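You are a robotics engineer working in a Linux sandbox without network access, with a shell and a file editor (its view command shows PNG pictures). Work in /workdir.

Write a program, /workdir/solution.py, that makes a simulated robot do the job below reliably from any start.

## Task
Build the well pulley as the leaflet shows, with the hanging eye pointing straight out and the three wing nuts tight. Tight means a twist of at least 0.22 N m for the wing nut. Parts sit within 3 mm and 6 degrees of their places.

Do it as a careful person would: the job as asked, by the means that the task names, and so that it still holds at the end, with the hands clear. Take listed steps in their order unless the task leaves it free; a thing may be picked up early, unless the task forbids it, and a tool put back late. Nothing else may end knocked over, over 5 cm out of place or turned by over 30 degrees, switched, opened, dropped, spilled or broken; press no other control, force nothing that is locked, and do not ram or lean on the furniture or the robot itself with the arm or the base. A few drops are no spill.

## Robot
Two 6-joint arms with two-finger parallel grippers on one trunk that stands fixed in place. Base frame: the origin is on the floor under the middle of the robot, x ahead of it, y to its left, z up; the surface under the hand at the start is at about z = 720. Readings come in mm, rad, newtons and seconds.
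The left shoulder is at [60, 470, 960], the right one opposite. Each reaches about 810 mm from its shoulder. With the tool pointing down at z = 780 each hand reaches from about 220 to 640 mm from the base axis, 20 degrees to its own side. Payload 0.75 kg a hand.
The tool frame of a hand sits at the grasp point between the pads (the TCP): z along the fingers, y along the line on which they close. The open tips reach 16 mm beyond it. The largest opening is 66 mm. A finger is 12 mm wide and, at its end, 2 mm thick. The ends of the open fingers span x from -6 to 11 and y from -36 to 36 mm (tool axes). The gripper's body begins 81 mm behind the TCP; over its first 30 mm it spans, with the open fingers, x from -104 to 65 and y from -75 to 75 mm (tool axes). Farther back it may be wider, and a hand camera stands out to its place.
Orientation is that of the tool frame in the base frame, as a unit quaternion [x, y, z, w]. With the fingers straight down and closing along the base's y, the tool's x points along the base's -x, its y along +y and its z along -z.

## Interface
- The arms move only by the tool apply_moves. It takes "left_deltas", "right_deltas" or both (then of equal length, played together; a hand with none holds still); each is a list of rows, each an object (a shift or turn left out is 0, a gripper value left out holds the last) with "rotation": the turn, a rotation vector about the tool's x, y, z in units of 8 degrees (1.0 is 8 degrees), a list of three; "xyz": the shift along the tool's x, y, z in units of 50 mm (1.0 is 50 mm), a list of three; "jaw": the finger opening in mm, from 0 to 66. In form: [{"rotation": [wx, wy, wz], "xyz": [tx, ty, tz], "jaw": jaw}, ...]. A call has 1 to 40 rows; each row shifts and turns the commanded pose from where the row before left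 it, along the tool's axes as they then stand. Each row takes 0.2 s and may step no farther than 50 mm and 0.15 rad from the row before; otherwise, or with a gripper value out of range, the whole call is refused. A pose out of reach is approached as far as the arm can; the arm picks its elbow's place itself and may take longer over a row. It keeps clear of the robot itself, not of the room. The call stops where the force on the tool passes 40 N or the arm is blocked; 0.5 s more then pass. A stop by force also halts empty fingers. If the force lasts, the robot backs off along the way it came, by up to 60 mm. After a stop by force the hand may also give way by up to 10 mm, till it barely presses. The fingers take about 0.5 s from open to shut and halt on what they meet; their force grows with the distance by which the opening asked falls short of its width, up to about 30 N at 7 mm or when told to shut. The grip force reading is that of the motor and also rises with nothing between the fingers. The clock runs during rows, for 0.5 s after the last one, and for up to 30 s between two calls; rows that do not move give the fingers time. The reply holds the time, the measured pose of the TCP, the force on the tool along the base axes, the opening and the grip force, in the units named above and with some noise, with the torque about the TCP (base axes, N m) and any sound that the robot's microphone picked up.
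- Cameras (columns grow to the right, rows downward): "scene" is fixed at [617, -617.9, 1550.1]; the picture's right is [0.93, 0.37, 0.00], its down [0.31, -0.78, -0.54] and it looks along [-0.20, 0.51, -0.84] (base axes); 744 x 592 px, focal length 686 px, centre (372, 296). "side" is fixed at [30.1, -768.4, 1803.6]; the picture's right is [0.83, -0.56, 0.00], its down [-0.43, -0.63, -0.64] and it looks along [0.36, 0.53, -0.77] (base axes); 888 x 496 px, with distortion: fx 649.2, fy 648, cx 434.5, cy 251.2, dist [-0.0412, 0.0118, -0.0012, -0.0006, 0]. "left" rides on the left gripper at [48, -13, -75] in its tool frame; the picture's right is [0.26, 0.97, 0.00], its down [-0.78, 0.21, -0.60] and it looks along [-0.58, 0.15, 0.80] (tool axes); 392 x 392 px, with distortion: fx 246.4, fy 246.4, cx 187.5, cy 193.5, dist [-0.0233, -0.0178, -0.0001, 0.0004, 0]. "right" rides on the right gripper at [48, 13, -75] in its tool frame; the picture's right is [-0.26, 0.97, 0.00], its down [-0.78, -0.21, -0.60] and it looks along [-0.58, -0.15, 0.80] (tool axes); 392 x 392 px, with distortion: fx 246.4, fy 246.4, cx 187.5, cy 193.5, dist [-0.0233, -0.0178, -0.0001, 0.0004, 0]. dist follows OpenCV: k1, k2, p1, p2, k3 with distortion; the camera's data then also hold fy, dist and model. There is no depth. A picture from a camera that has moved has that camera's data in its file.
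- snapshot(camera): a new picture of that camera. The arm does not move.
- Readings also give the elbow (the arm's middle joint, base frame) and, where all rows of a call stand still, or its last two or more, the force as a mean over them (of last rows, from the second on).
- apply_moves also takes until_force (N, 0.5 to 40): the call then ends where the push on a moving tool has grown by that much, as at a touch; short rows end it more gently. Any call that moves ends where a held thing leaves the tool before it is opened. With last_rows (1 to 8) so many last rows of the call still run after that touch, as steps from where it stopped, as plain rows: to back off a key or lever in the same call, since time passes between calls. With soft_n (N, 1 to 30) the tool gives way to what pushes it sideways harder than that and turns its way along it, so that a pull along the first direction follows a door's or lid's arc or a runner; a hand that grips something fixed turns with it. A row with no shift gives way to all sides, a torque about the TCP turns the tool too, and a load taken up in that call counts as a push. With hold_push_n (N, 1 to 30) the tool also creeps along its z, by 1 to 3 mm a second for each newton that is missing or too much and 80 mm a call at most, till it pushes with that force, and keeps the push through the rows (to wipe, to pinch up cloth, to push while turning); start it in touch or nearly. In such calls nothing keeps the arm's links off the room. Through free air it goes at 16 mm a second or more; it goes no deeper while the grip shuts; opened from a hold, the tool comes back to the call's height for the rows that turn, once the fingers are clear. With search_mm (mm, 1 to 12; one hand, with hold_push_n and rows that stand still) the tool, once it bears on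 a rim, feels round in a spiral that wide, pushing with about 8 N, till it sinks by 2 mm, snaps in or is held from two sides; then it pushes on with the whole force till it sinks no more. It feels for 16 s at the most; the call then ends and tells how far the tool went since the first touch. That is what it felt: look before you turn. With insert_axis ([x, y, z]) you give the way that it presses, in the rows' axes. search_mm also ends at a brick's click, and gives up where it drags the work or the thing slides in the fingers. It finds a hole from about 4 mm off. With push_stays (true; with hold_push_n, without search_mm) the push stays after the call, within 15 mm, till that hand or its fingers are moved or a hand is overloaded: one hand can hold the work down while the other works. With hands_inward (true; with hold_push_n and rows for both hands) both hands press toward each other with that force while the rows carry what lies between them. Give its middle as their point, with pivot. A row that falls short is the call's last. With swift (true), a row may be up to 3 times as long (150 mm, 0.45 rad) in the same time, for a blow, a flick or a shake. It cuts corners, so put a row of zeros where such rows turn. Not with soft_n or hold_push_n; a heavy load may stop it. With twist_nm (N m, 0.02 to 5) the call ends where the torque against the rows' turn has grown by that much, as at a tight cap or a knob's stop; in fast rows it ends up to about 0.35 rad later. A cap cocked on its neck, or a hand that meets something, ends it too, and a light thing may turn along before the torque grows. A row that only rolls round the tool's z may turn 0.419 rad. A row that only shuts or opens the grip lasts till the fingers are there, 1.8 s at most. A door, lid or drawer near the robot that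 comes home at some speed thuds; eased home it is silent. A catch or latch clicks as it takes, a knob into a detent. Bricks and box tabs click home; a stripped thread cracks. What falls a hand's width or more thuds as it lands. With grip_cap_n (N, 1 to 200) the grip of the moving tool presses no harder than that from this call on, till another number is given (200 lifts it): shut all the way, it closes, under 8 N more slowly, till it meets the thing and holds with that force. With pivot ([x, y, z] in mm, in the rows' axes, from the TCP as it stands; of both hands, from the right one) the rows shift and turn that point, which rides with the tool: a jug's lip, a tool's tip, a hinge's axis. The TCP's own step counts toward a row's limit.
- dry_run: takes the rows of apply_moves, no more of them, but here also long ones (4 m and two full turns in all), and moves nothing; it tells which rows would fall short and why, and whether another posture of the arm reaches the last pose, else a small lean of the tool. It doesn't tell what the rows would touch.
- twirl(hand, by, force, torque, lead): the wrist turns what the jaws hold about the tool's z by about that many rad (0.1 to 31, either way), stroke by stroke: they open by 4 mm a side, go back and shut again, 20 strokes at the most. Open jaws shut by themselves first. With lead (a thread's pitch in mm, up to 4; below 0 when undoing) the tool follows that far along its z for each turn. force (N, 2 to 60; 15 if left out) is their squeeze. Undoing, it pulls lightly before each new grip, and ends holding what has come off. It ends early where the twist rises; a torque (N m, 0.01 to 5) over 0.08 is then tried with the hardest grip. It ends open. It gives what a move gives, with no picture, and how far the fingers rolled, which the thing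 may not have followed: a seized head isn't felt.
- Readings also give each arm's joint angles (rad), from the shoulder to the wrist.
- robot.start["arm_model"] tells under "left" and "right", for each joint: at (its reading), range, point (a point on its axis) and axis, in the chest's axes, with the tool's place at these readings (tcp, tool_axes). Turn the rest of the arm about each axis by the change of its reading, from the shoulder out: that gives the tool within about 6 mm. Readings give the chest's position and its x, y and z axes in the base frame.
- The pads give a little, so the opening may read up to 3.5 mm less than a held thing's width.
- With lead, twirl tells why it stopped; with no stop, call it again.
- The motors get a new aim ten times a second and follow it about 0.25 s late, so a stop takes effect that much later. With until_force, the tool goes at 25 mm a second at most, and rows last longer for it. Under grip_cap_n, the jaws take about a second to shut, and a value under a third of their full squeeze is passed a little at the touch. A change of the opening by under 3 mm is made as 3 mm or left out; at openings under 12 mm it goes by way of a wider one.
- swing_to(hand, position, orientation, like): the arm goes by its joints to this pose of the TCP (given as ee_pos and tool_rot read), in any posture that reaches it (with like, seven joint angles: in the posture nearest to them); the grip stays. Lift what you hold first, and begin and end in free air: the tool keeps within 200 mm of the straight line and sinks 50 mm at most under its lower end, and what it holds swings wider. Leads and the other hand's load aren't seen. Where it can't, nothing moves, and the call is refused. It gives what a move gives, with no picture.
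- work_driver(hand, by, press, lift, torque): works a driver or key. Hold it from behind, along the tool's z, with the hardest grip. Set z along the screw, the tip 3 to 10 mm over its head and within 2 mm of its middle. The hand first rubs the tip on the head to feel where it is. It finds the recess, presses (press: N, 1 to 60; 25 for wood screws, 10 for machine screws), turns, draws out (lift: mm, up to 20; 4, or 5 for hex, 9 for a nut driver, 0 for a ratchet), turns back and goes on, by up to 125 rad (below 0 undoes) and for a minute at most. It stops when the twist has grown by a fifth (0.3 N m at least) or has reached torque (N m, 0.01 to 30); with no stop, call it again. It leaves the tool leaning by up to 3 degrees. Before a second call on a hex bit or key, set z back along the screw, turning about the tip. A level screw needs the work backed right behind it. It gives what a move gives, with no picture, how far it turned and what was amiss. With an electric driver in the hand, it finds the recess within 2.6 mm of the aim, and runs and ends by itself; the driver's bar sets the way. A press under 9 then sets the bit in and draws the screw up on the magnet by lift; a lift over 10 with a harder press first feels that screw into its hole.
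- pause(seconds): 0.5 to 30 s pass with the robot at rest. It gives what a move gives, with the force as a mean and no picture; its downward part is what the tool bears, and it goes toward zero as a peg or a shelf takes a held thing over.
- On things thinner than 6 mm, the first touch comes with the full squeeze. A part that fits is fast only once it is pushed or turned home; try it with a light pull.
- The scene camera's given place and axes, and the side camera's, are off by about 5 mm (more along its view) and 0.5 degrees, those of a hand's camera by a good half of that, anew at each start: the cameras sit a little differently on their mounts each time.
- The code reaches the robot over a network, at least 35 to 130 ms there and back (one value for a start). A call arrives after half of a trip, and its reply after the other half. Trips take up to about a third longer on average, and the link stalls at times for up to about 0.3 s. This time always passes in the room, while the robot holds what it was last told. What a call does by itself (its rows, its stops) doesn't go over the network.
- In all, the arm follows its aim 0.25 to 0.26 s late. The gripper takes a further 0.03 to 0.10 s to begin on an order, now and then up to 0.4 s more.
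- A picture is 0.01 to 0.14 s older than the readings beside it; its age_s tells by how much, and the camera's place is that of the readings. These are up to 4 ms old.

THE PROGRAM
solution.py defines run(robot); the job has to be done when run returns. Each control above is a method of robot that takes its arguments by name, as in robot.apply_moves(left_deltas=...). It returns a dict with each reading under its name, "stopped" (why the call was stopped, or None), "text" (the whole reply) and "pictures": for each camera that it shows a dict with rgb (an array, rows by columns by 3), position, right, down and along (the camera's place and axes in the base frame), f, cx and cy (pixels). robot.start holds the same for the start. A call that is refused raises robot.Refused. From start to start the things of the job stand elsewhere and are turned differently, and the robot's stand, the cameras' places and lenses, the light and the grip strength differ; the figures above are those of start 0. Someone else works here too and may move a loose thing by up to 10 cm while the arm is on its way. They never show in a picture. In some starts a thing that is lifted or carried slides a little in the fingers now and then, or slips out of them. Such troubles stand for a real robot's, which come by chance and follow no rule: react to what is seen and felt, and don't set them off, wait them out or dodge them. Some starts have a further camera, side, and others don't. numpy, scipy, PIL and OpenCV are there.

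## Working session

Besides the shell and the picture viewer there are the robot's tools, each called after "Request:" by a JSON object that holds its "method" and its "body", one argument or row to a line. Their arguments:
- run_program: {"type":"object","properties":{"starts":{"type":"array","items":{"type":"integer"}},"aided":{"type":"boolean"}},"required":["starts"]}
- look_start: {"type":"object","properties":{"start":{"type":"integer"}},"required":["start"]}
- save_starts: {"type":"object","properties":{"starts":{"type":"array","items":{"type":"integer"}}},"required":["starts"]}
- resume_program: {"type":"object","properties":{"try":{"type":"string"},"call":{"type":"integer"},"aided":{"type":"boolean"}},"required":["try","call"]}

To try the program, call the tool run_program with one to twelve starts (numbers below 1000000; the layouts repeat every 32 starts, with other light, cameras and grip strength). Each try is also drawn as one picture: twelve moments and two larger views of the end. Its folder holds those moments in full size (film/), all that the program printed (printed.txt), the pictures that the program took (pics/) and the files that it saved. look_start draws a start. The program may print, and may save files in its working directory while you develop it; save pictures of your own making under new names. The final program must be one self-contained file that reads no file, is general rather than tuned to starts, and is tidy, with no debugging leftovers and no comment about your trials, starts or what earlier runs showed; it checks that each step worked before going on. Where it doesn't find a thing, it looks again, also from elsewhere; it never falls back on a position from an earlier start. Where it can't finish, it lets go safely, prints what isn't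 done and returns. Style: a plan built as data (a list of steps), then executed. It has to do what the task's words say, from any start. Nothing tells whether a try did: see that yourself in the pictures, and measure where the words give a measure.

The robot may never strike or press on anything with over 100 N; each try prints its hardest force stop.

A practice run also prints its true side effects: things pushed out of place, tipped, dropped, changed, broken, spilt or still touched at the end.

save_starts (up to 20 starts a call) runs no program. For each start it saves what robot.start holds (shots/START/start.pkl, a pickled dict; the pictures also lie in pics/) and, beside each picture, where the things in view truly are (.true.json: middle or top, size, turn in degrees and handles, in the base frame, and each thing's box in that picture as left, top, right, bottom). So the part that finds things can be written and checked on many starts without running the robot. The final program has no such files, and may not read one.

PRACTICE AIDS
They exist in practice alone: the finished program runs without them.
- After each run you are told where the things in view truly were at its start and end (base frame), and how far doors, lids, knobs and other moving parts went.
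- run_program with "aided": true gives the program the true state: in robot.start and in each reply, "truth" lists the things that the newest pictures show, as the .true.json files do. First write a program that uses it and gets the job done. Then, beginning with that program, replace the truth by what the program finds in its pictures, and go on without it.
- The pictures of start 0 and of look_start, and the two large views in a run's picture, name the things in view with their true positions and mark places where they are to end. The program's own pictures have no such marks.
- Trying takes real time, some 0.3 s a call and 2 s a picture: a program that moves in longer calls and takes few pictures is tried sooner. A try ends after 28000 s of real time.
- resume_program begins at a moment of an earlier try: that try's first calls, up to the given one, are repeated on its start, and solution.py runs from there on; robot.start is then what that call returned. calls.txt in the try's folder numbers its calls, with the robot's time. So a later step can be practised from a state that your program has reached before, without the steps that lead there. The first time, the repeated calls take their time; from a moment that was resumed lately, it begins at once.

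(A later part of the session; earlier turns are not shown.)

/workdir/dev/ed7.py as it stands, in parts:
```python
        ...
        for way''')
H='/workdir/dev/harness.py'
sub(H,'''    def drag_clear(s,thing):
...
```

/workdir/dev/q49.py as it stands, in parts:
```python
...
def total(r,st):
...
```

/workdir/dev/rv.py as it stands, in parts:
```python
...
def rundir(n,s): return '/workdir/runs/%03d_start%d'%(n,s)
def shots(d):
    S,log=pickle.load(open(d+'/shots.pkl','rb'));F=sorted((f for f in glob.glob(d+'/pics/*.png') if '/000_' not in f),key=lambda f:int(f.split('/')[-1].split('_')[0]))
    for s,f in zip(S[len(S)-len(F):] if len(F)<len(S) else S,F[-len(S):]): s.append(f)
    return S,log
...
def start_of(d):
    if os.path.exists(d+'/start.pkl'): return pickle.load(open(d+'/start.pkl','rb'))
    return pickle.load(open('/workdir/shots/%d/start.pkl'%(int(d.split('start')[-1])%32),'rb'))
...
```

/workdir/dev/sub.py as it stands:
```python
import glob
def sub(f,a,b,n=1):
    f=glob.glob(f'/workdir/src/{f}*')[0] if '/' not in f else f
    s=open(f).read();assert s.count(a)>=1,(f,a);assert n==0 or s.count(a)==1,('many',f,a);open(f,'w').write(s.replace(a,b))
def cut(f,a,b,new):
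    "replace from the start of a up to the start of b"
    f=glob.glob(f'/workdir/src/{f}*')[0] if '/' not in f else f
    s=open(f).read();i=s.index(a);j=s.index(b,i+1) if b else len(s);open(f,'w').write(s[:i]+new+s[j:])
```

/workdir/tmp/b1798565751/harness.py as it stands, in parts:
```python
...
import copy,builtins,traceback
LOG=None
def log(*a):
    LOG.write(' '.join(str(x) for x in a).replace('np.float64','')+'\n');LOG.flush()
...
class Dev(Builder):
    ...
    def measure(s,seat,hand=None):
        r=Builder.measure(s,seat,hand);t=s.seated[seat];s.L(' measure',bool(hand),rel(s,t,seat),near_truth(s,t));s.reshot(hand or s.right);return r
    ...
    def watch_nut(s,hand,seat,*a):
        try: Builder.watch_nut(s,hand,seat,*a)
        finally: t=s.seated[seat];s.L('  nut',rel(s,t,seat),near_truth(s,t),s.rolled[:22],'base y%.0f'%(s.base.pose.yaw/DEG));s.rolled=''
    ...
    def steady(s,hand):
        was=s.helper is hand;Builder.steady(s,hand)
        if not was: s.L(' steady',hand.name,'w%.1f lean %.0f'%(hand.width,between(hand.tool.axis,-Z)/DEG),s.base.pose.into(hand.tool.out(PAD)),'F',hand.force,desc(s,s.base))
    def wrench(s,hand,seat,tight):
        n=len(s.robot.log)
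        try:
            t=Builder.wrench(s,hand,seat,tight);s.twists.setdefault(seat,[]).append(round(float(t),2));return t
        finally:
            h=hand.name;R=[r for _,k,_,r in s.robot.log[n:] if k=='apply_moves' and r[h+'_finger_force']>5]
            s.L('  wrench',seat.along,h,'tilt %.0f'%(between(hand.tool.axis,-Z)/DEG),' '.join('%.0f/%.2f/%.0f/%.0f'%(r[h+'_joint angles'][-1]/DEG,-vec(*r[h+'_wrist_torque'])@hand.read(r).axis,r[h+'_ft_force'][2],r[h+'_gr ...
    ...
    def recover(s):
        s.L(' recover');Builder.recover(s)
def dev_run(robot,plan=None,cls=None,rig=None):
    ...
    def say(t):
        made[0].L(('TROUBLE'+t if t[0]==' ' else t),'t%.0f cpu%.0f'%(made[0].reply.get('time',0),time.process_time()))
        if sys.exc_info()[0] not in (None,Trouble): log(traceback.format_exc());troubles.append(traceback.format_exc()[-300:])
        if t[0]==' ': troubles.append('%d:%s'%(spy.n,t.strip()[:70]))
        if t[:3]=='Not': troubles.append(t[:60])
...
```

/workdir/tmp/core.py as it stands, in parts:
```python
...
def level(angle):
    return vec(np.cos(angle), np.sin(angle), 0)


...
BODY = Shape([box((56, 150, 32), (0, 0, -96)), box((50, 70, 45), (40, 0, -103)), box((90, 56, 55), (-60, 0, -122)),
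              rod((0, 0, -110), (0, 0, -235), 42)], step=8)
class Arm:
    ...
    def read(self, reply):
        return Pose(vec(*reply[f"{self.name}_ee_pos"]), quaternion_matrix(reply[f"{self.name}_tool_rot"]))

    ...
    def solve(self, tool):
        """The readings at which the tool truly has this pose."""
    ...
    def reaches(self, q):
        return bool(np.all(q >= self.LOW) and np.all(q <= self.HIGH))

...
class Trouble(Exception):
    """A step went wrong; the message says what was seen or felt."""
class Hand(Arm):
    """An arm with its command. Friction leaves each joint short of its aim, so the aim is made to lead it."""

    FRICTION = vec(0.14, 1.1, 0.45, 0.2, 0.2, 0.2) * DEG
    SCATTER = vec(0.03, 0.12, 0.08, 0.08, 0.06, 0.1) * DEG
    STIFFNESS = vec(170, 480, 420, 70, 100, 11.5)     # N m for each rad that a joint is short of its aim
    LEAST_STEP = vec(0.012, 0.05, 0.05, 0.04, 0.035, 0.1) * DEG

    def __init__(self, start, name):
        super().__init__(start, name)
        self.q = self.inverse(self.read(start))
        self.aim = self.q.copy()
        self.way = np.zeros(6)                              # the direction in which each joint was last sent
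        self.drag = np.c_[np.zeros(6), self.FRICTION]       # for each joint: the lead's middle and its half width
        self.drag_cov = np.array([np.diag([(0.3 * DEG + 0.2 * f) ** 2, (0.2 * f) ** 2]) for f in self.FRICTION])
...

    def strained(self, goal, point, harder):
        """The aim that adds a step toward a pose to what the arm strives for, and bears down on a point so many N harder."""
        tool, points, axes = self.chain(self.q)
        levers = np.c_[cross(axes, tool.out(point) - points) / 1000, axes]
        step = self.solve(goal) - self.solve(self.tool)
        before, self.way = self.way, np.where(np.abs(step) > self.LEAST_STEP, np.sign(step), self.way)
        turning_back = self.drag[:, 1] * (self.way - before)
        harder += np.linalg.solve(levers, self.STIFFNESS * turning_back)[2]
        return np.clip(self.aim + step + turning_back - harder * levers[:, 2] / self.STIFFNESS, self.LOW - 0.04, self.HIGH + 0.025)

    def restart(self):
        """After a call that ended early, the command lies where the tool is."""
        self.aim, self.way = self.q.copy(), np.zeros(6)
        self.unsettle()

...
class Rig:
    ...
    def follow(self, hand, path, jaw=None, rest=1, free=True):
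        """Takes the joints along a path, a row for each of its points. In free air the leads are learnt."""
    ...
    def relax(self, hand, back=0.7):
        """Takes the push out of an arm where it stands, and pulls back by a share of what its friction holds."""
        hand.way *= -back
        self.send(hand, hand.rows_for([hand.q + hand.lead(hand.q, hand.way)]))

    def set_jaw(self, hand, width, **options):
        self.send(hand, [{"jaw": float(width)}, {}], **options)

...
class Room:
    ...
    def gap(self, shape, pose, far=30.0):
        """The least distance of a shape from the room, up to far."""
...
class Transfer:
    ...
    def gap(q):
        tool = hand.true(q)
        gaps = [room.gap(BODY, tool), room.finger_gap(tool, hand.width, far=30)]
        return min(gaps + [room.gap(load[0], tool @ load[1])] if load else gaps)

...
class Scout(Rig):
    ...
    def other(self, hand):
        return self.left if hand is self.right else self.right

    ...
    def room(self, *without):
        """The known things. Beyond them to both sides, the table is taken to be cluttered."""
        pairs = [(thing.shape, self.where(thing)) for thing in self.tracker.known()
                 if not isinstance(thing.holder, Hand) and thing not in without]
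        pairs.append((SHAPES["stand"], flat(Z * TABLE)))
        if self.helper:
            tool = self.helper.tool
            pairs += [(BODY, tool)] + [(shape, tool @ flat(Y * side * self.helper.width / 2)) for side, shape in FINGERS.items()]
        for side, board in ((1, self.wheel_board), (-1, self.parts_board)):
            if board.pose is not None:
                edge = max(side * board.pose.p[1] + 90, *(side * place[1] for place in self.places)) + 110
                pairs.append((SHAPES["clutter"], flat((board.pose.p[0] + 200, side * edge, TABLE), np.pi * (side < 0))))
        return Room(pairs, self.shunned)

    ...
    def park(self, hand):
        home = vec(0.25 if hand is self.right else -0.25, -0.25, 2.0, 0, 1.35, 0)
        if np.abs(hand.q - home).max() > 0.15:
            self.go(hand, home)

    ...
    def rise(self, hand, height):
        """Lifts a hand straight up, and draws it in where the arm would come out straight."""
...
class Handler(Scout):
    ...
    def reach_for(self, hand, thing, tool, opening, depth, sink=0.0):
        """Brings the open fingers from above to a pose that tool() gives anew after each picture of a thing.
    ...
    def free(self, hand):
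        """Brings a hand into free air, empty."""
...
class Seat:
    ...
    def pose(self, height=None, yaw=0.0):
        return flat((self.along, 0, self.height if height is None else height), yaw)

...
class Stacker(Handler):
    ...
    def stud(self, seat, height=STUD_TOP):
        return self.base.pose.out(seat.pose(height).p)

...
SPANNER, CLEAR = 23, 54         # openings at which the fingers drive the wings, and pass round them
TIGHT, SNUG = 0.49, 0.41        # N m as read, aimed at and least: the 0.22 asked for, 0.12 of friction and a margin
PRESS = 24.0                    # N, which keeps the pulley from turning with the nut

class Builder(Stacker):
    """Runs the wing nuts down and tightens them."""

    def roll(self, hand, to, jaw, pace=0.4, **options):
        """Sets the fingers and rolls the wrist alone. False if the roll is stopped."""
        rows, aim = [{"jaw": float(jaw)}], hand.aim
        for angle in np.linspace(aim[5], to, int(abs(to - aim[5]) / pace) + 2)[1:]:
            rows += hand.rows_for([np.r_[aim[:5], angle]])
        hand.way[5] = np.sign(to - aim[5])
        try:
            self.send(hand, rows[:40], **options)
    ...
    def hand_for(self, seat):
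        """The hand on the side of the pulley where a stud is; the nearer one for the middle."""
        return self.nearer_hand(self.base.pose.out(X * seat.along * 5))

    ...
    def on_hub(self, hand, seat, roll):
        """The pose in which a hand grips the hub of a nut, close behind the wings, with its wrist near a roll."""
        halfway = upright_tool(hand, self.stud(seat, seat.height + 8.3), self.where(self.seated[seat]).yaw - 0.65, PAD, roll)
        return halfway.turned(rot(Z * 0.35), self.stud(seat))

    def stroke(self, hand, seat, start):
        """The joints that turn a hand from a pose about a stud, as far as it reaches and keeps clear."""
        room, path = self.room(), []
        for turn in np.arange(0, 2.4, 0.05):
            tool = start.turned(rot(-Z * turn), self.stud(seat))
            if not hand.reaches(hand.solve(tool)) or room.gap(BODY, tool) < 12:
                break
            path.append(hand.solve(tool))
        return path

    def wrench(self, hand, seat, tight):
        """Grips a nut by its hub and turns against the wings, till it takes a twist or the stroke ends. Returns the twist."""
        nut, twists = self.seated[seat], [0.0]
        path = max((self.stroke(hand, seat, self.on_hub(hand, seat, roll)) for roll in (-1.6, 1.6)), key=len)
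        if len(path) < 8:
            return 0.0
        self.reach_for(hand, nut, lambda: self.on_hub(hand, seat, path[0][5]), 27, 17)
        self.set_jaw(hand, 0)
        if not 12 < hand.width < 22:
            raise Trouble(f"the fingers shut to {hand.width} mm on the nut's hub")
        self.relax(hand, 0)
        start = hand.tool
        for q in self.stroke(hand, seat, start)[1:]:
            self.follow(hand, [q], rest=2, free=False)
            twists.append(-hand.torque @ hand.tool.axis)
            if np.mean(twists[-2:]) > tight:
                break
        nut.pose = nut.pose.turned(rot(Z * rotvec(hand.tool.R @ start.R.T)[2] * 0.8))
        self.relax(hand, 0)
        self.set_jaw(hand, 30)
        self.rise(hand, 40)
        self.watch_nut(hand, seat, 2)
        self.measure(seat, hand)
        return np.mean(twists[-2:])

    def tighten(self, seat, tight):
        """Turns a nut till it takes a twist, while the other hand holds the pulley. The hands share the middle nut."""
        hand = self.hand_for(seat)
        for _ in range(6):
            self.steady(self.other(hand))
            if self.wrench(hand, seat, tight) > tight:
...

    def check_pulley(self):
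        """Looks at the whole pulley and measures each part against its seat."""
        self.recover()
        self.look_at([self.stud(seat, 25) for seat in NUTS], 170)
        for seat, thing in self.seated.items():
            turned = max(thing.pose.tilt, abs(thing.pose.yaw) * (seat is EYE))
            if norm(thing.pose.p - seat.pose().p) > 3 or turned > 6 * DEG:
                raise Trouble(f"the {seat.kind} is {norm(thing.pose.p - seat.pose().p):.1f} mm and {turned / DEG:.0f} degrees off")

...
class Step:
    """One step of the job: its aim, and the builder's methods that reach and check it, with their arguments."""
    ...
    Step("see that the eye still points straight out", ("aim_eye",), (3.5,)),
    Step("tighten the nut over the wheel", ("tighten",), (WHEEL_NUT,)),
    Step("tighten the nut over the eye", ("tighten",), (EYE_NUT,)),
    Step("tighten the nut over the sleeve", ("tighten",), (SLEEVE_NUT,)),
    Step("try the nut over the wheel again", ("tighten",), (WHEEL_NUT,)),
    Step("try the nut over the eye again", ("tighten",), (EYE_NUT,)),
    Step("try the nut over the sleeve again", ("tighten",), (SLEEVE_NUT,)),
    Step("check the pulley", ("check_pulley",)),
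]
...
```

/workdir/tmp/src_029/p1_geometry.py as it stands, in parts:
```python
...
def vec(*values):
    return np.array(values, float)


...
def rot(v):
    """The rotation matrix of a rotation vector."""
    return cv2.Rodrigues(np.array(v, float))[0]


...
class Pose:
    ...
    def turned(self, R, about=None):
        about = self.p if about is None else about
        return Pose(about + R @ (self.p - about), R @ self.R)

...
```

View /workdir/tmp/a.png

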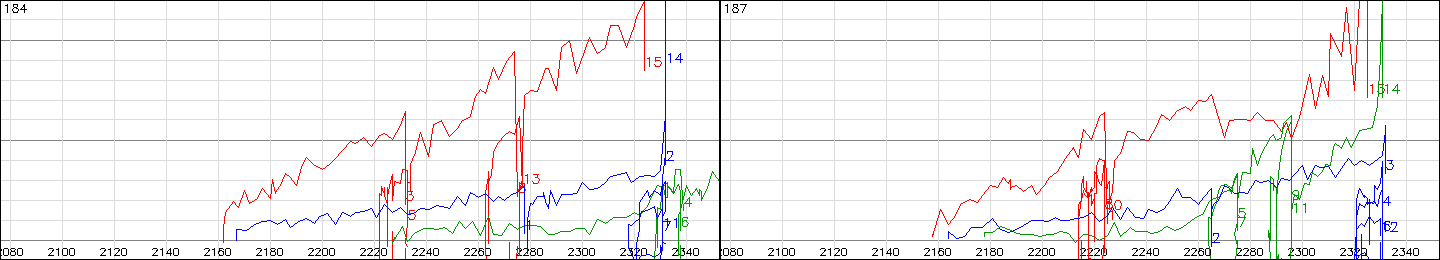

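```bash
cd /workdir/runs; for d in 030_start184 030_start187 028_start171 028_start182 028_start168; do echo $d; ls -l --time-style=full-iso $d | awk '{print $6,$7,$9}' | cut -c1-19,30-; ls -lt --time-style=full-iso $d/pics | sed -n '2p;$p' | awk '{print $6,$7,$9}'; done; uptime; ps aux --sort=-%cpu | head -5
```

```text
030_start184
  
1970-01-01 00:00:00 calls.txt
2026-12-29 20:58:33 film
1970-01-01 00:00:00 film.png
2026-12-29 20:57:35 log.txt
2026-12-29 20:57:35 pics
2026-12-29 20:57:44 printed.txt
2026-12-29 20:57:44 shots.pkl
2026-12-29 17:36:31 solution.py
1970-01-01 00:00:00.000000000 000_left.json
1970-01-01 00:00:00.000000000 997_right.png
030_start187
  
1970-01-01 00:00:00 calls.txt
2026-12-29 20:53:13 film
1970-01-01 00:00:00 film.png
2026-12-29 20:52:08 log.txt
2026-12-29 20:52:08 pics
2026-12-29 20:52:15 printed.txt
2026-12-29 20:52:15 shots.pkl
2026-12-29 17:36:32 solution.py
1970-01-01 00:00:00.000000000 000_left.json
1970-01-01 00:00:00.000000000 998_right.png
028_start171
  
1970-01-01 00:00:00 calls.txt
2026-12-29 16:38:23 film
1970-01-01 00:00:00 film.png
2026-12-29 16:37:29 log.txt
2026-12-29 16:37:29 pics
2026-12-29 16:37:35 printed.txt
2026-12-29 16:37:35 shots.pkl
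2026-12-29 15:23:10 solution.py
1970-01-01 00:00:00.000000000 000_left.json
1970-01-01 00:00:00.000000000 987_right.png
028_start182
  
1970-01-01 00:00:00 calls.txt
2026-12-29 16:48:22 film
1970-01-01 00:00:00 film.png
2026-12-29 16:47:37 log.txt
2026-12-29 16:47:19 pics
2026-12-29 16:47:37 printed.txt
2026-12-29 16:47:37 shots.pkl
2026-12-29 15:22:53 solution.py
1970-01-01 00:00:00.000000000 000_left.json
1970-01-01 00:00:00.000000000 985_right.png
028_start168
  
1970-01-01 00:00:00 calls.txt
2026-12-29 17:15:46 film
1970-01-01 00:00:00 film.png
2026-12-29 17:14:48 log.txt
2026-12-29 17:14:24 pics
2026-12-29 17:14:48 printed.txt
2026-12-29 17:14:48 shots.pkl
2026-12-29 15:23:11 solution.py
1970-01-01 00:00:00.000000000 000_left.json
1970-01-01 00:00:00.000000000 992_right.png
 21:00:26 up 19:50,  0 users,  load average: 0.01, 0.04, 0.00
USER       PID %CPU %MEM    VSZ   RSS TTY      STAT START   TIME COMMAND
root         1  0.4  0.3  67176 15160 ?        S<Ll 01:10   5:15 /process_api --firecracker-init --addr 0.0.0.0:2024 --max-ws-buffer-size 32768 --block-local-connections --log-vsock-port 5002 --control-vsock-port 5001 --listen-vsock-port 2024 --tcp-readiness-only --auth-required
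root     12304  0.1  0.0      0     0 ?        I    20:52   0:00 [kdamond.0]
root     12322  0.0  0.0      0     0 ?        I    20:58   0:00 [kworker/1:2-events]
```

```bash
cd /workdir/dev; cat > q52.py <<'E'
from rv import *
import q49
for st in map(int,sys.argv[2:]):
    d=rundir(int(sys.argv[1]),st);S,L=shots(d);first,hist=q49.total(int(sys.argv[1]),st)
    arm={h:Arm(start_of(d),h) for h in('left','right')};H={i:{n:a for n,a,z in hist[i]} for i in hist};base=None;prev=-9
    for n,k,kw,x in L:
        b=[t for t in x.get('truth',[]) if t['name']=='studded strap']
        if b: base=b[0]
        if base is None or k!='apply_moves': continue
        for h in arm:
            if h+'_deltas' in kw and x[h+'_finger_force']>5 and x[h+'_grip_width']<20:
                i=int(round((vec(*x[h+'_ee_pos'])-base['centre'])@level(base['yaw']*DEG)/75))
                if i==0 and n in H.get(0,{}) and H[0][n]<-1500:
                    if n>prev+1: print('\n',st,n,h,end=': ')
                    prev=n;T=-vec(*x[h+'_wrist_torque'])@arm[h].read(x).axis
                    if T>.17 and n<(1430,1570)[st>185] or 1715<n<1825 and st<185 and T>.17: print('%d/%.2f/%.0f,%.0f,%.0f/w%.1f'%(-H[0][n]-2160,T,*x[h+'_ft_force'],x[h+'_grip_width']),end=' ')
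E
python3 q52.py 30 184 187; grep -h "wrench" ../runs/030_start184/log.txt | cut -c1-50; grep -h "wrench 75" ../runs/030_start184/log.txt | cut -c1-1200
```

```text
 184 1367 right: 167/0.23/-14,-16,-0/w14.0 169/0.27/-14,-16,1/w14.0 171/0.26/-14,-16,1/w14.1 172/0.28/-13,-16,-1/w14.1 173/0.29/-14,-16,-0/w14.3 173/0.27/-14,-16,-1/w14.5 174/0.26/-14,-17,-0/w14.6 175/0.23/-14,-15,-1/w14.7 176/0.35/-13,-15,0/w14.8 178/0.35/-2,-3,3/w14.8 
 184 1544 right: 
 184 1730 right: 180/0.27/1,4,-6/w14.0 182/0.22/5,5,-6/w14.1 184/0.26/5,4,-6/w14.1 185/0.22/8,6,-6/w14.2 185/0.25/0,-0,-9/w14.4 186/0.24/4,5,-5/w14.6 186/0.20/-8,-11,-0/w14.7 188/0.25/-12,-14,2/w14.8 190/0.34/15,14,-2/w14.9 193/0.29/-10,-11,-0/w14.9 195/0.33/-2,-3,4/w14.9 198/0.43/15,15,-3/w14.9 
 184 1804 left: 198/0.18/11,-15,0/w14.2 198/0.26/1,-2,-5/w14.4 199/0.23/-1,2,-3/w14.5 198/0.18/-14,17,4/w14.6 198/0.19/-11,14,3/w14.8 198/0.25/-14,18,3/w14.9 199/0.33/-7,10,2/w15.1 201/0.42/-12,14,1/w15.1 204/0.47/-12,14,1/w15.1 206/0.43/-12,15,2/w15.2 209/0.50/-13,14,1/w15.2 209/0.18/12,-15,2/w15.1 
 184 1907 right: 
 187 1519 right: 104/0.19/12,12,-0/w14.0 106/0.21/-14,-16,2/w14.0 108/0.21/8,6,0/w14.0 110/0.24/-14,-16,3/w14.0 112/0.25/2,-1,-0/w14.2 112/0.26/-4,-7,4/w14.5 113/0.23/-15,-17,3/w14.5 114/0.31/0,-2,6/w14.5 115/0.33/3,2,8/w14.8 
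 187 1692 right: 
 187 1812 right: 
 187 1924 right: 
 187 2153 right: [1212|241]   wrench -75.0 left tilt 6 -20/-0.00/0/
[1270|246]   wrench -75.0 left tilt 6 57/-0.07/2/1
[1350|254]   wrench 75.0 right tilt 0 -150/-0.01/4
[1419|259]   wrench 0 right tilt 5 5/0.01/-2/14 5/
[1714|285]   wrench 75.0 right tilt 1 -85/-0.03/4/
[1751|290]   wrench 0 right tilt 5 -66/-0.08/6/14 
[1823|298]   wrench 0 left tilt 15 150/-0.02/-0/14
[2146|324]   wrench -75.0 left tilt 5 2/-0.02/-0/1
[2225|332]   wrench 75.0 right tilt 1 -39/-0.03/0/
[1350|254]   wrench 75.0 right tilt 0 -150/-0.01/4/14 -150/0.06/-1/14 -148/0.14/-3/14 -145/0.19/5/14 -142/0.16/4/14 -140/0.25/6/14 -136/0.18/2/14 -134/0.21/-3/14 -131/0.26/-3/14 -128/0.21/2/14 -125/0.30/2/14 -122/0.23/2/14 -120/0.25/2/14 -117/0.27/3/15 -114/0.33/4/15 -111/0.31/2/15 -108/0.27/2/15 -106/0.36/2/15 -103/0.41/2/15 -100/0.37/-7/15 -97/0.35/-7/15 -94/0.38/-8/15 -91/0.41/5/15 -88/0.45/-0/15 -86/0.49/4/15 -83/0.48/3/15 -80/0.51/3/15 -77/0.47/3/15 -74/0.52/4/15 -72/0.53/4/15 -69/0.50/2/15 -66/0.57/2/15 -64/0.64/10/15 -64/0.18/-1/15 studded strap [463 -35 752] y-97 t0 s0.52 TRUE[464 -34 753] y-97 t0
[1714|285]   wrench 75.0 right tilt 1 -85/-0.03/4/14 -85/-0.01/-1/14 -82/0.08/-6/14 -79/0.12/-6/14 -77/0.26/4/14 -74/0.29/-6/14 -71/0.29/-6/14 -68/0.29/-6/14 -65/0.25/-6/15 -63/0.38/-6/15 -60/0.44/4/15 -58/0.54/6/15 -55/0.42/-4/15 -52/0.58/-6/15 -50/0.60/7/15 -47/0.52/7/15 -44/0.56/-5/15 -41/0.60/-4/15 -39/0.62/-4/15 -36/0.72/-5/15 -34/0.75/-5/15 -31/0.73/-5/15 -28/0.86/-6/15 -25/0.80/-6/16 -22/0.89/-5/16 -20/0.94/-5/16 -21/0.22/-4/15 studded strap [461 -35 752] y-97 t0 s0.73 TRUE[462 -35 753] y-98 t0
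[2225|332]   wrench 75.0 right tilt 1 -39/-0.03/0/14 -39/-0.08/-0/14 -36/0.06/-0/14 -34/0.14/0/14 -31/0.23/1/14 -28/0.29/-0/14 -25/0.29/0/14 -22/0.24/0/14 -20/0.31/0/15 -17/0.45/5/15 -15/0.72/5/15 -13/0.75/7/15 -10/0.74/5/15 -7/0.86/6/15 -5/0.86/6/15 -1/0.75/7/15 1/0.96/8/15 4/1.00/8/15 7/0.83/-0/15 9/0.94/-0/15 12/1.01/0/15 15/0.93/-0/15 17/0.96/0/16 20/1.07/0/16 23/1.07/0/16 26/0.96/-2/16 28/1.07/0/16 31/1.11/1/16 34/1.21/1/16 35/1.51/-1/16 38/1.57/0/17 40/1.87/-0/18 37/0.85/1/16 studded strap [456 -29 752] y-102 t0 s0.69 TRUE[457 -28 753] y-102 t0
```

```bash
cd /workdir/runs/030_start184; sed -n '1,6p;1300,1304p' calls.txt | cut -c1-400; cat pics/997_right.json | head -c 900; echo; ls pics | wc -l; du -sh /workdir/runs; df -h /workdir | tail -1; cat /workdir/dev/build.py
```

```text
1 3.6 s apply_moves
2 9.4 s apply_moves
3 9.5 s snapshot
4 12.5 s apply_moves
5 12.6 s snapshot
6 15.4 s apply_moves
1300 1966.7 s apply_moves
1301 1967.7 s apply_moves
1302 1968.7 s apply_moves
1303 1969.7 s apply_moves
1304 1970.7 s apply_moves
{"position": [471.1, -279.3, 825.1], "right": [-0.5492, 0.8357, -0.0018], "down": [0.7068, 0.4656, 0.5324], "along": [0.4458, 0.2911, -0.8465], "f": 246.4, "cx": 187.5, "cy": 193.5, "fy": 246.4, "dist": [-0.0233, -0.0178, -0.0001, 0.0004, 0], "model": "radial", "age_s": 0.022}
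678
4.2G	/workdir/runs
/dev/vda        252G  6.1G   76G   8% /
import glob,sys
def source(upto='p9'):
    return ''.join(open(f).read() for f in sorted(glob.glob('/workdir/src/p*.py')) if f.split('/')[-1][:2]<=upto)
if __name__=='__main__':
    s=source(sys.argv[1] if len(sys.argv)>1 else 'p9')
    for f in sys.argv[2:]: s+='\n\n'+open(f).read()
    open('/workdir/solution.py','w').write(s)
```

```bash
cd /workdir/dev; python3 - <<'E'
from sub import *
cut('p9b','    def stroke(self','    def check_pulley','''    def stroke(self, hand, seat, start):
        """How far a hand can turn from a pose about a stud, till it is out of reach or close to the other hand."""
        room = self.room()
        for turn in np.arange(0, 3, 0.1):
            tool = start.turned(rot(-Z * turn), self.stud(seat))
            if not hand.reaches(hand.solve(tool)) or room.gap(BODY, tool) < 12:
                break
        return turn - 0.1

    def wrench(self, hand, seat, roll, tight):
        """Grips a nut by its hub and turns against the wings, till it takes a twist or the stroke ends. Returns the twist."""
        nut, twists, turn = self.seated[seat], [0.0], 0.0
        self.reach_for(hand, nut, lambda: self.on_hub(hand, seat, roll), 27, 17)
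        self.set_jaw(hand, 0)
        if not 12 < hand.width < 22:
            raise Trouble(f"the fingers shut to {hand.width} mm on the nut's hub")
        self.relax(hand, 0)
        start, stroke = hand.tool, self.stroke(hand, seat, hand.tool)
        while turn < stroke and np.mean(twists[-2:]) < tight:
            turn = min(turn + np.clip(0.3 * (tight - twists[-1]), 0.025, 0.14), stroke)
            self.follow(hand, [hand.solve(start.turned(rot(-Z * turn), self.stud(seat)))], rest=2, free=False)
            twists.append(-hand.torque @ hand.tool.axis)
        nut.pose = nut.pose.turned(rot(-Z * max(turn - twists[-1] / 2, 0)))
        self.relax(hand, 0)
        self.set_jaw(hand, 30)
        self.rise(hand, 40)
        self.watch_nut(hand, seat, 2)
        self.measure(seat, hand)
        return np.mean(twists[-2:])

    def tighten(self, seat):
        """Turns a nut till it is tight, while the other hand holds the pulley. Either hand may turn the middle nut."""
        hand, tight = self.hand_for(seat), MIDDLE_TWIST if seat is WHEEL_NUT else END_TWIST
        self.recover()
        if not self.measure(seat):
            raise Trouble("the nut is not seen on its stud")
        for strokes in range(8):
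            self.steady(self.other(hand))
            start = max((self.on_hub(hand, seat, roll) for roll in (-1.6, 1.6)), key=lambda each: self.stroke(hand, seat, each))
            if seat is WHEEL_NUT and self.stroke(hand, seat, start) < 0.65 - 0.05 * strokes:
                hand = self.other(hand)
                continue
            twist = self.wrench(hand, seat, hand.solve(start)[5], tight)
            if twist >= tight:
                print(f"The nut has taken a twist of {twist:.2f} N m.")
                return
        raise Trouble("the nut does not come tight")

''')
cut('p9b','TIGHT, SNUG','\n\nclass Builder','''# Twists in N m as they are read, friction included. The middle nut comes last and takes some of the load off the
# end nuts, so these are done up much harder than the 0.22 N m asked for.
MIDDLE_TWIST, END_TWIST = 0.39, 1.15
''')
cut('p9c','    Step("tighten the nut over the wheel"','    Step("check the pulley"','''    Step("tighten the nut over the eye", ("tighten",), (EYE_NUT,)),
    Step("tighten the nut over the sleeve", ("tighten",), (SLEEVE_NUT,)),
    Step("tighten the nut over the wheel", ("tighten",), (WHEEL_NUT,)),
''')
cut('p4','    def strained','    def restart','')
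sub('p4','''    STIFFNESS = vec(170, 480, 420, 70, 100, 11.5)     # N m for each rad that a joint is short of its aim
''','')
h='/workdir/dev/harness.py'
sub(h,"def wrench(s,hand,seat,tight):","def wrench(s,hand,seat,roll,tight):")
sub(h,"Builder.wrench(s,hand,seat,tight)","Builder.wrench(s,hand,seat,roll,tight)")
sub(h,"'t%.0f cpu%.0f'%(made[0].reply.get('time',0),time.process_time())","'t%.0f cpu%.0f wall%.0f'%(made[0].reply.get('time',0),time.process_time(),time.time()-T0)")
sub(h,"LOG=None\n","LOG=None;T0=time.time()\n")
E
grep -n "STIFFNESS\|strained\|PRESS\b" ../src/*; sed -n 1,215p ../src/p1_geometry.py
```

```text
"""Builds the well pulley with two arms.

The hand cameras fit the outlines of known shapes. One Kalman filter holds the places of all things and the
errors of both arms, so that every picture also calibrates the arm that took it. Lengths are in mm, angles in rad.
"""
import os

os.environ.setdefault("OPENBLAS_NUM_THREADS", "1")

from contextlib import suppress
from copy import copy
from dataclasses import dataclass
from functools import cached_property

import cv2
import numpy as np
from scipy.spatial import ConvexHull, cKDTree

cv2.setNumThreads(1)

# ---------------------------------------------------------------------------------------------------- geometry

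DEG = np.pi / 180
X, Y, Z = np.eye(3)
TABLE = 720.0
norm = np.linalg.norm


def vec(*values):
    return np.array(values, float)


def unit(v):
    return v / np.maximum(norm(v, axis=-1, keepdims=True), 1e-12)


def cross(a, b):
    return a[..., [1, 2, 0]] * b[..., [2, 0, 1]] - a[..., [2, 0, 1]] * b[..., [1, 2, 0]]


def skew(v):
    return np.array([[0, -v[2], v[1]], [v[2], 0, -v[0]], [-v[1], v[0], 0]])


def rot(v):
    """The rotation matrix of a rotation vector."""
    return cv2.Rodrigues(np.array(v, float))[0]


def rotvec(R):
    """The rotation vector of a rotation matrix."""
    w = vec(R[2, 1] - R[1, 2], R[0, 2] - R[2, 0], R[1, 0] - R[0, 1]) / 2
    sine, cosine = norm(w), (np.trace(R) - 1) / 2
    if sine < 1e-4:
        return w if cosine > 0 else cv2.Rodrigues(R)[0].ravel()
    return w * np.arctan2(sine, cosine) / sine


def wrap(angle, period=2 * np.pi):
    return (angle + period / 2) % period - period / 2


def heading(v):
    return np.arctan2(v[1], v[0])


def level(angle):
    return vec(np.cos(angle), np.sin(angle), 0)


def between(a, b):
    return np.arctan2(norm(cross(a, b)), a @ b)


def swing(a, b):
    """The shortest rotation that takes direction a to direction b."""
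    axis = cross(a, b)
    if norm(axis) < 1e-9:
        axis = cross(a, X if abs(a[0]) < 0.9 else Y)
    return rot(unit(axis) * between(a, b))


def quaternion_matrix(quat):
    x, y, z, w = unit(vec(*quat))
    return np.eye(3) + 2 * w * skew((x, y, z)) + 2 * skew((x, y, z)) @ skew((x, y, z))


@dataclass(frozen=True)
class Pose:
    """A frame, or a stack of frames."""
    p: np.ndarray
    R: np.ndarray

    def __matmul__(self, other):
        return Pose(self.p + (self.R @ other.p[..., None])[..., 0], self.R @ other.R)

    def __getitem__(self, index):
        return Pose(self.p[index], self.R[index])

    def inv(self):
        return Pose(-self.R.T @ self.p, self.R.T)

    def out(self, points):
        """Points of this frame in the outer frame."""
        return points @ self.R.T + self.p

    def into(self, points):
        return (points - self.p) @ self.R

    def shifted(self, by):
        return Pose(self.p + by, self.R)

    def turned(self, R, about=None):
        about = self.p if about is None else about
        return Pose(about + R @ (self.p - about), R @ self.R)

    def nudged(self, twist):
        return Pose(self.p + twist[:3], rot(twist[3:]) @ self.R)

    def toward(self, other, share):
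        return Pose(self.p + (other.p - self.p) * share, rot(rotvec(other.R @ self.R.T) * share) @ self.R)

    @property
    def axis(self):
        return self.R[..., 2]

    @property
    def yaw(self):
        return heading(self.R[:, 0])

    @property
    def tilt(self):
        return between(self.axis, Z)


def flat(p, yaw=0.0):
    return Pose(vec(*p), rot(Z * yaw))


def stack(poses):
    return Pose(np.array([pose.p for pose in poses]), np.array([pose.R for pose in poses]))


def box(size, centre):
    return vec(*centre) + np.array([(i, j, k) for i in (-1, 1) for j in (-1, 1) for k in (-1, 1)]) * vec(*size) / 2


def lathe(profile, at=(0, 0), sides=24):
    """The corners of a solid of revolution with this (radius, height) profile."""
    a = np.arange(sides) * 2 * np.pi / sides
    grow = 2 / (1 + np.cos(np.pi / sides))
    return np.vstack([np.c_[at[0] + grow * r * np.cos(a), at[1] + grow * r * np.sin(a), np.full(sides, z)]
                      for r, z in profile])


def rod(a, b, radius, sides=8):
    a, b = vec(*a), vec(*b)
    return Pose(a, swing(Z, unit(b - a))).out(lathe([(radius, 0), (radius, norm(b - a))], sides=sides))


def circle(centre, radius, step=1.5):
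    """Points and tangents along a level circle."""
    a = np.linspace(0, 2 * np.pi, max(14, int(2 * np.pi * radius / step)), endpoint=False)
    return (vec(*centre) + radius * np.c_[np.cos(a), np.sin(a), 0 * a], np.c_[-np.sin(a), np.cos(a), 0 * a])


def line(a, b, step=1.5):
    a, b = vec(*a), vec(*b)
    n = max(1, int(norm(b - a) / step))
    return a + np.outer((np.arange(n) + 0.5) / n, b - a), np.tile(unit(b - a), (n, 1))


class Shape:
    """A rigid shape: convex solids, round holes (centre, radius, facing) and round wires (curve, radius).

    `fillers` are further solids that hide and collide but have no outline of their own; `hollows` are solids
    that have an outline but hide nothing.
    """

    def __init__(self, solids, holes=(), wires=(), fillers=(), hollows=(), step=1.5, creases=True):
        self.corners = np.vstack([*solids, *fillers, *hollows])
        self.centre = (self.corners.max(0) + self.corners.min(0)) / 2
        self.radius = norm(self.corners - self.centre, axis=1).max()
        self.solids = [*solids, *fillers]
        planes = [np.unique(ConvexHull(solid).equations.round(4), axis=0) for solid in self.solids]
        self.planes, self.planes_by_solid = np.vstack(planes), planes
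        self.first_plane = np.cumsum([0] + [len(p) for p in planes[:-1]])
        rows = [row for solid in (*solids, *hollows) for row in self._edges(solid, step)]
        for centre, radius, facing in holes:
            points, tangents = circle(centre, radius, min(step, 1.5))
            rows += [(p, t, Z * facing, Z * 0, 2 * np.pi * radius / len(points)) for p, t in zip(points, tangents)]
        self.points, self.tangents, self.face_a, self.face_b, self.lengths = map(np.array, zip(*rows))
        self.rim = ~self.face_b.any(1)
        self.crease = ((self.face_a * self.face_b).sum(1) < 0.6) & creases
        self.wires = wires
        cloud = np.vstack([self.corners, *([row[0] for row in self._edges(solid, 2 * step)] for solid in self.solids)])
        self.cloud = cloud[np.unique(np.rint(cloud / min(2 * step, 5)), axis=0, return_index=True)[1]]

    @staticmethod
    def _edges(solid, step):
        hull = ConvexHull(solid)
        for i, triangle in enumerate(hull.simplices):
            for k, j in enumerate(hull.neighbors[i]):
                a, b = hull.equations[i, :3], hull.equations[j, :3]
                if j > i and a @ b < 0.99999:
                    ends = solid[np.delete(triangle, k)]
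                    points, tangents = line(*ends, step)
                    yield from ((p, t, a, b, norm(ends[1] - ends[0]) / len(points)) for p, t in zip(points, tangents))

    def distance(self, points):
        """About how far points lie outside the shape; below zero inside."""
        heights = points @ self.planes[:, :3].T + self.planes[:, 3]
        return np.maximum.reduceat(heights, self.first_plane, axis=1).min(1)

    def hides(self, points, eye, grow=-0.15):
```

```bash
cd /workdir/dev; python3 - <<'E'
from sub import *
sub('p8','''        if self.helper:
            self.free(self.other(self.helper))
            self.park(self.other(self.helper))
            self.helper = None
''','''        try:
            if self.helper:
                self.free(self.other(self.helper))
                self.park(self.other(self.helper))
        finally:
            self.helper = None
''')
E
sed -n '1,/see that the eye still/p' ../runs/030_start187/log.txt | grep -v "lowered left -\?0\.[0-6]" | grep -v "  nut \[" | cut -c1-170 | sed -n '12,140p'
```

```text
[41|19]  inspect studded strap [515 -25 752] y-90 t0 s0.79 TRUE[515 -25 753] y-90 t0
[41|19]  plan 351 0.1s right cost 0.44 w8 tilt 18 rise 0.0
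[61|23]  took w7.5 studded strap [515 -26 761] y-90 t1 s0.65 TRUE[515 -26 762] y-90 t0
[76|24]  let go studded strap [458 -40 752] y-90 t0 s0.92 TRUE[458 -40 753] y-90 t0 F-4 handtilt 18
[82|26]  inspect studded strap [458 -41 752] y-90 t0 s0.88 TRUE[458 -40 753] y-90 t0
[82|26] Done: lay the studded strap on the mat. t175 cpu34
[86|28]  inspect washer [ 474 -291  739] y-15 t0 s0.83 TRUE[ 474 -291  739] y-90 t0
[86|28]  plan 24 1.0s right cost 0.26 w28 tilt 6 rise 0.0
[97|32]  took w26.2 washer [ 476 -290  786] y-106 t1 s0.87 TRUE[ 476 -290  785] y-91 t0
[113|34]   lowered left -1.0 F2 [ 0.6 -0.1 48. ] y30 t0.2 s0.72
[127|35]   lowered left -0.9 F1 [ 0.4 -0.6  7.6] y30 t0.4 s0.67
[127|35]  let go washer [457 -41 734] y-60 t0 s0.67 TRUE[458 -41 734] y-45 t1 F1 handtilt 6
[130|36]  measure True [0.2 0.2 4. ] y30 t0.0 s0.57 TRUE[458 -41 731] y-45 t0
[130|36] Done: put a washer on the middle stud. t243 cpu38
[134|38]  inspect bush [ 351 -272  734] y-6 t0 s0.81 TRUE[ 350 -272  733] y-102 t0
[134|38]  plan 24 2.7s right cost 0.56 w16 tilt 6 rise 0.0
[149|42]  took w14.8 bush [ 352 -271  781] y-126 t4 s0.83 TRUE[ 352 -270  782] y-102 t0
[158|44]   lowered left -0.8 F1 [ 0.2 -0.5 48.2] y45 t0.3 s0.84
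[171|45]  let go bush [458 -40 746] y-44 t1 s0.86 TRUE[459 -40 747] y-22 t1 F2 handtilt 2
[174|46]  measure True [0.3 0.1 8. ] y45 t0.1 s0.85 TRUE[458 -40 746] y-22 t0
[174|46] Done: put the bush on the middle stud. t314 cpu43
[180|48]  inspect wheel [498 235 742] y50 t2 s0.82 TRUE[499 235 742] y-130 t1
[180|48]  plan 24 0.1s left cost 0.53 w30 tilt 22 rise 0.0
[194|52]  took w29.5 wheel [495 236 781] y-130 t2 s0.77 TRUE[496 236 780] y-130 t2
[240|57]   lowered left 1.6 F6 [0.5 0.2 9.6] y-105 t1.0 s0.81
[240|57]  let go wheel [458 -42 747] y165 t1 s0.81 TRUE[459 -42 746] y166 t1 F6 handtilt 24
[243|58]  measure True [0.4 0.3 8.4] y-103 t0.3 s0.86 TRUE[459 -42 746] y166 t0
[243|58] Done: put the wheel on the bush. t404 cpu46
[248|60]  inspect washer [ 475 -349  739] y5 t0 s0.87 TRUE[ 474 -349  739] y-90 t0
[248|60]  plan 24 0.8s right cost 0.26 w28 tilt 6 rise 0.0
[260|64]  took w26.5 washer [ 475 -349  785] y-99 t1 s0.84 TRUE[ 475 -349  785] y-89 t0
[277|67]   hold moved 0.5 mm 6 deg s0.66 w26.5
[280|67]  let go washer [458 -42 766] y-45 t6 s0.66 TRUE[459 -41 766] y-34 t1 F2 handtilt 6
[283|68]  measure True [ 0.2  0.2 35.1] y45 t0.1 s0.60 TRUE[459 -42 762] y-34 t0
[283|68] Done: put the second washer on the middle stud. t472 cpu50
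[287|70]  inspect sleeve [ 544 -229  747] y-7 t0 s0.90 TRUE[ 544 -229  747] y-90 t0
[287|70]  plan 24 0.8s right cost 1.05 w16 tilt 18 rise 0.0
[304|74]  took w14.8 sleeve [ 547 -227  792] y-126 t1 s0.79 TRUE[ 547 -227  792] y-89 t1
[319|77]   hold moved 1.7 mm 5 deg s0.80 w14.5
[354|77]  let go sleeve [460  34 746] y-45 t5 s0.80 TRUE[460  34 747] y-4 t2 F6 handtilt 18
[357|78]  measure True [ 0.3 -0.1  3.8] y45 t0.3 s0.71 TRUE[459  34 747] y-5 t0
[357|78] Done: put the sleeve on one end stud. t566 cpu53
[361|80]  inspect eye [ 545 -318  744] y-90 t6 s0.81 TRUE[ 545 -319  744] y-90 t6
[361|80]  plan 1 0.1s right cost 0.02 w21 tilt 1 rise 0.0
[377|84]  took w20.2 eye [ 545 -318  786] y-91 t5 s0.90 TRUE[ 545 -320  787] y-91 t6
[401|87]  let go eye [ 458 -142  746] y-90 t0 s0.80 TRUE[ 459 -143  746] y-90 t1 F2 handtilt 5
[404|88]  measure True [-0.5 -0.4  4.1] y-1 t0.1 s0.50 TRUE[ 459 -143  746] y-90 t1
[404|88] Done: put the eye on the other end stud. t626 cpu56
[409|90]  inspect drilled strap [471 351 739] y174 t0 s0.93 TRUE[472 351 739] y-6 t0
[409|90]  plan 2 0.0s left cost 0.99 w44 tilt 24 rise 0.0
[423|94]  took w43.8 drilled strap [471 352 780] y174 t0 s0.96 TRUE[472 352 781] y-6 t0
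[443|96]   lowered left 6.5 F11 [ 4.3  3.  55.5] y0 t1.5 s0.96
[456|98]   lowered left 6.6 F7 [ 2.7  2.4 55.6] y0 t1.1 s0.96
[471|100]   lowered left 6.4 F8 [ 4.3  2.6 55.4] y0 t1.1 s0.92
[489|102]   lowered left 6.3 F9 [ 2.9  3.2 55.3] y0 t1.1 s0.94
[506|104]   lowered left 5.9 F9 [ 3.3  2.1 54.9] y0 t0.9 s0.93
[523|106]   lowered left 5.7 F7 [ 4.7  4.8 54.7] y0 t1.5 s0.92
[545|109]   lowered left 8.4 F9 [ 0.2  1.5 47.4] y-0 t4.5 s0.92
[548|109]  shake w47.8 [[764.0, 768.0]]
[548|109]  let go drilled strap [463 -42 776] y-89 t5 s0.92 TRUE[461 -42 766] y90 t0 F-1 handtilt 34
[551|110]  measure True [-0.3  0.8 39.3] y-0 t0.2 s0.97 TRUE[461 -42 766] y90 t0
[551|110] Done: put the drilled strap on the studs. t793 cpu59
[556|112]  bedded [39.5 39.7] TRUE[461 -42 766] y90 t0 [[764.0, 768.0]]
[556|112] Done: bring the drilled strap right down. t815 cpu60
[560|114]  measure False [-1.1 -0.1  4. ] y-0 t0.5 s0.59 TRUE[ 459 -144  747] y-91 t0
[560|114] Done: point the eye straight out. t822 cpu61
[564|116]  inspect nut [ 433 -383  729] y-175 t75 s0.77 TRUE[ 433 -383  730] y-175 t77
[564|116]  plan 24 0.2s None
[564|116]  rearrange True
[564|116]  plan 7392 0.8s right cost 3.87 w39 tilt 4 rise 4.4
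[582|120]  took w38.8 nut [ 438 -384  778] y4 t76 s0.81 TRUE[ 438 -384  778] y-177 t77
[593|121]  let go nut [365  50 732] y-75 t30 s0.82 TRUE[365  50 733] y105 t30 F-2 handtilt 43
[599|123]  inspect nut [359  48 730] y108 t0 s0.73 TRUE[359  49 730] y108 t0
[599|123]  plan 24 0.1s right cost 0.15 w39 tilt 12 rise 0.0
[614|127]  took w38.8 nut [359  48 771] y-72 t0 s0.79 TRUE[359  49 772] y107 t0
[628|129]   lowered left 2.0 F12 [-0.7 -0.1 51. ] y30 t0.1 s0.74
[629|130]  let go nut [ 460 -117  786] y-60 t0 s0.71 TRUE[ 460 -116  786] y119 t0 F12 handtilt 12
[632|131]  measure True [-0.6  0.1 51.2] y30 t0.0 s0.69 TRUE[ 460 -116  786] y119 t0
[706|146]   roll 23 q5 -0.47 T0.02 w23.0 stopped in row 15 (right hand): the torque grew by the amount asked; the commanded pose is now the measured one
[709|147] Done: run a wing nut down over the eye. t1060 cpu71
[713|149]  inspect nut [ 489 -191  728] y97 t90 s0.67 TRUE[ 488 -190  728] y96 t92
[713|149]  plan 24 0.1s None
[713|149]  rearrange True
[713|149]  plan 5208 0.3s None
[713|149]  plan 1488 0.2s right cost 7.53 w9 tilt 6 rise 0.0
[733|153]   hold moved 2.1 mm 0 deg s0.80 w8.8
[733|153]  took w8.8 nut [ 492 -193  771] y96 t88 s0.80 TRUE[ 492 -194  772] y96 t89
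[741|154]   lowered left 2.0 F13
[742|154]  let go nut [367  12 730] y135 t88 s0.91 TRUE[368  12 729] y135 t88 F-2 handtilt 8
[756|159]  inspect nut None
[756|159]  look_over
[773|166]  inspect nut [399  20 729] y79 t83 s0.76 TRUE[400  20 728] y81 t90
[773|166]  plan 24 0.1s None
[773|166]  rearrange True
[773|166]  plan 5208 0.7s right cost 5.43 w39 tilt 13 rise 1.8
[773|166]  plan 1488 0.2s None
[778|167]   refit nut s0.42
[789|168]   lowered left 3.4 F7
[789|168] TROUBLE  the fingers met something on their way to the nut t1255 cpu90
[789|168]  recover
[798|172]  inspect nut [ 398 -303  735] y175 t117 s0.77 TRUE[ 397 -303  735] y175 t117
[798|172]  plan 24 0.1s None
[798|172]  rearrange True
[798|172]  plan 7392 0.8s right cost 4.98 w39 tilt 27 rise 3.0
[820|176]  took w38.8 nut [ 397 -304  780] y-5 t117 s0.79 TRUE[ 396 -304  780] y175 t117
[827|177]   lowered left 2.8 F8
[828|177]  let go nut [ 515 -319  743] y30 t30 s0.88 TRUE[ 515 -320  742] y-151 t30 F-3 handtilt 61
[834|179]  inspect nut [ 519 -326  739] y29 t0 s0.74 TRUE[ 519 -326  739] y-151 t0
[834|179]  plan 24 0.1s right cost 0.06 w39 tilt 6 rise 0.0
[847|183]  took w38.8 nut [ 521 -326  785] y-151 t1 s0.81 TRUE[ 521 -327  785] y-151 t0
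[872|185]   lowered left 1.8 F17 [-1.1 -0.2 50.8] y45 t0.3 s0.74
[873|186]  let go nut [461 -42 785] y-48 t0 s0.67 TRUE[461 -43 786] y-48 t0 F17 handtilt 6
[876|187]  measure True [ 0.  -0.7 50.8] y46 t0.1 s0.72 TRUE[461 -42 786] y-48 t0
[961|202]   roll 23 q5 -0.27 T-0.02 w23.2 stopped in row 16 (right hand): the torque grew by the amount asked; the commanded pose is now the measured one
[964|203] Done: run a wing nut down over the wheel. t1545 cpu101
[969|205]  inspect nut [399  20 728] y-99 t90 s0.59 TRUE[400  20 728] y81 t90
[969|205]  plan 24 0.1s None
[969|205]  rearrange True
[969|205]  plan 5376 0.5s None
[969|205]  plan 1536 0.3s left cost 6.62 w9 tilt 4 rise 0.0
[990|209]   hold moved 1.8 mm 1 deg s0.87 w9.0
[990|209]  took w9.0 nut [397  23 770] y81 t91 s0.87 TRUE[397  23 770] y82 t90
[999|210]   lowered left 3.1 F12
[1000|210]  let go nut [473 189 739] y150 t88 s0.88 TRUE[473 189 737] y149 t88 F-4 handtilt 9
[1006|212]  inspect nut [475 193 735] y150 t117 s0.89 TRUE[475 192 735] y150 t117
[1006|212]  plan 24 0.1s None
[1006|212]  rearrange True
[1006|212]  plan 5376 0.5s left cost 4.52 w39 tilt 33 rise 2.8
[1029|216]  took w38.8 nut [474 194 779] y-30 t117 s0.82 TRUE[475 194 780] y150 t117
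```

```bash
cd /workdir; dev/mk.sh exp/full.py; python3 -m pyflakes tmp/core.py 2>&1 | head; cp -r src tmp/src_031
```

```text
python3.13: No module named pyflakes
```

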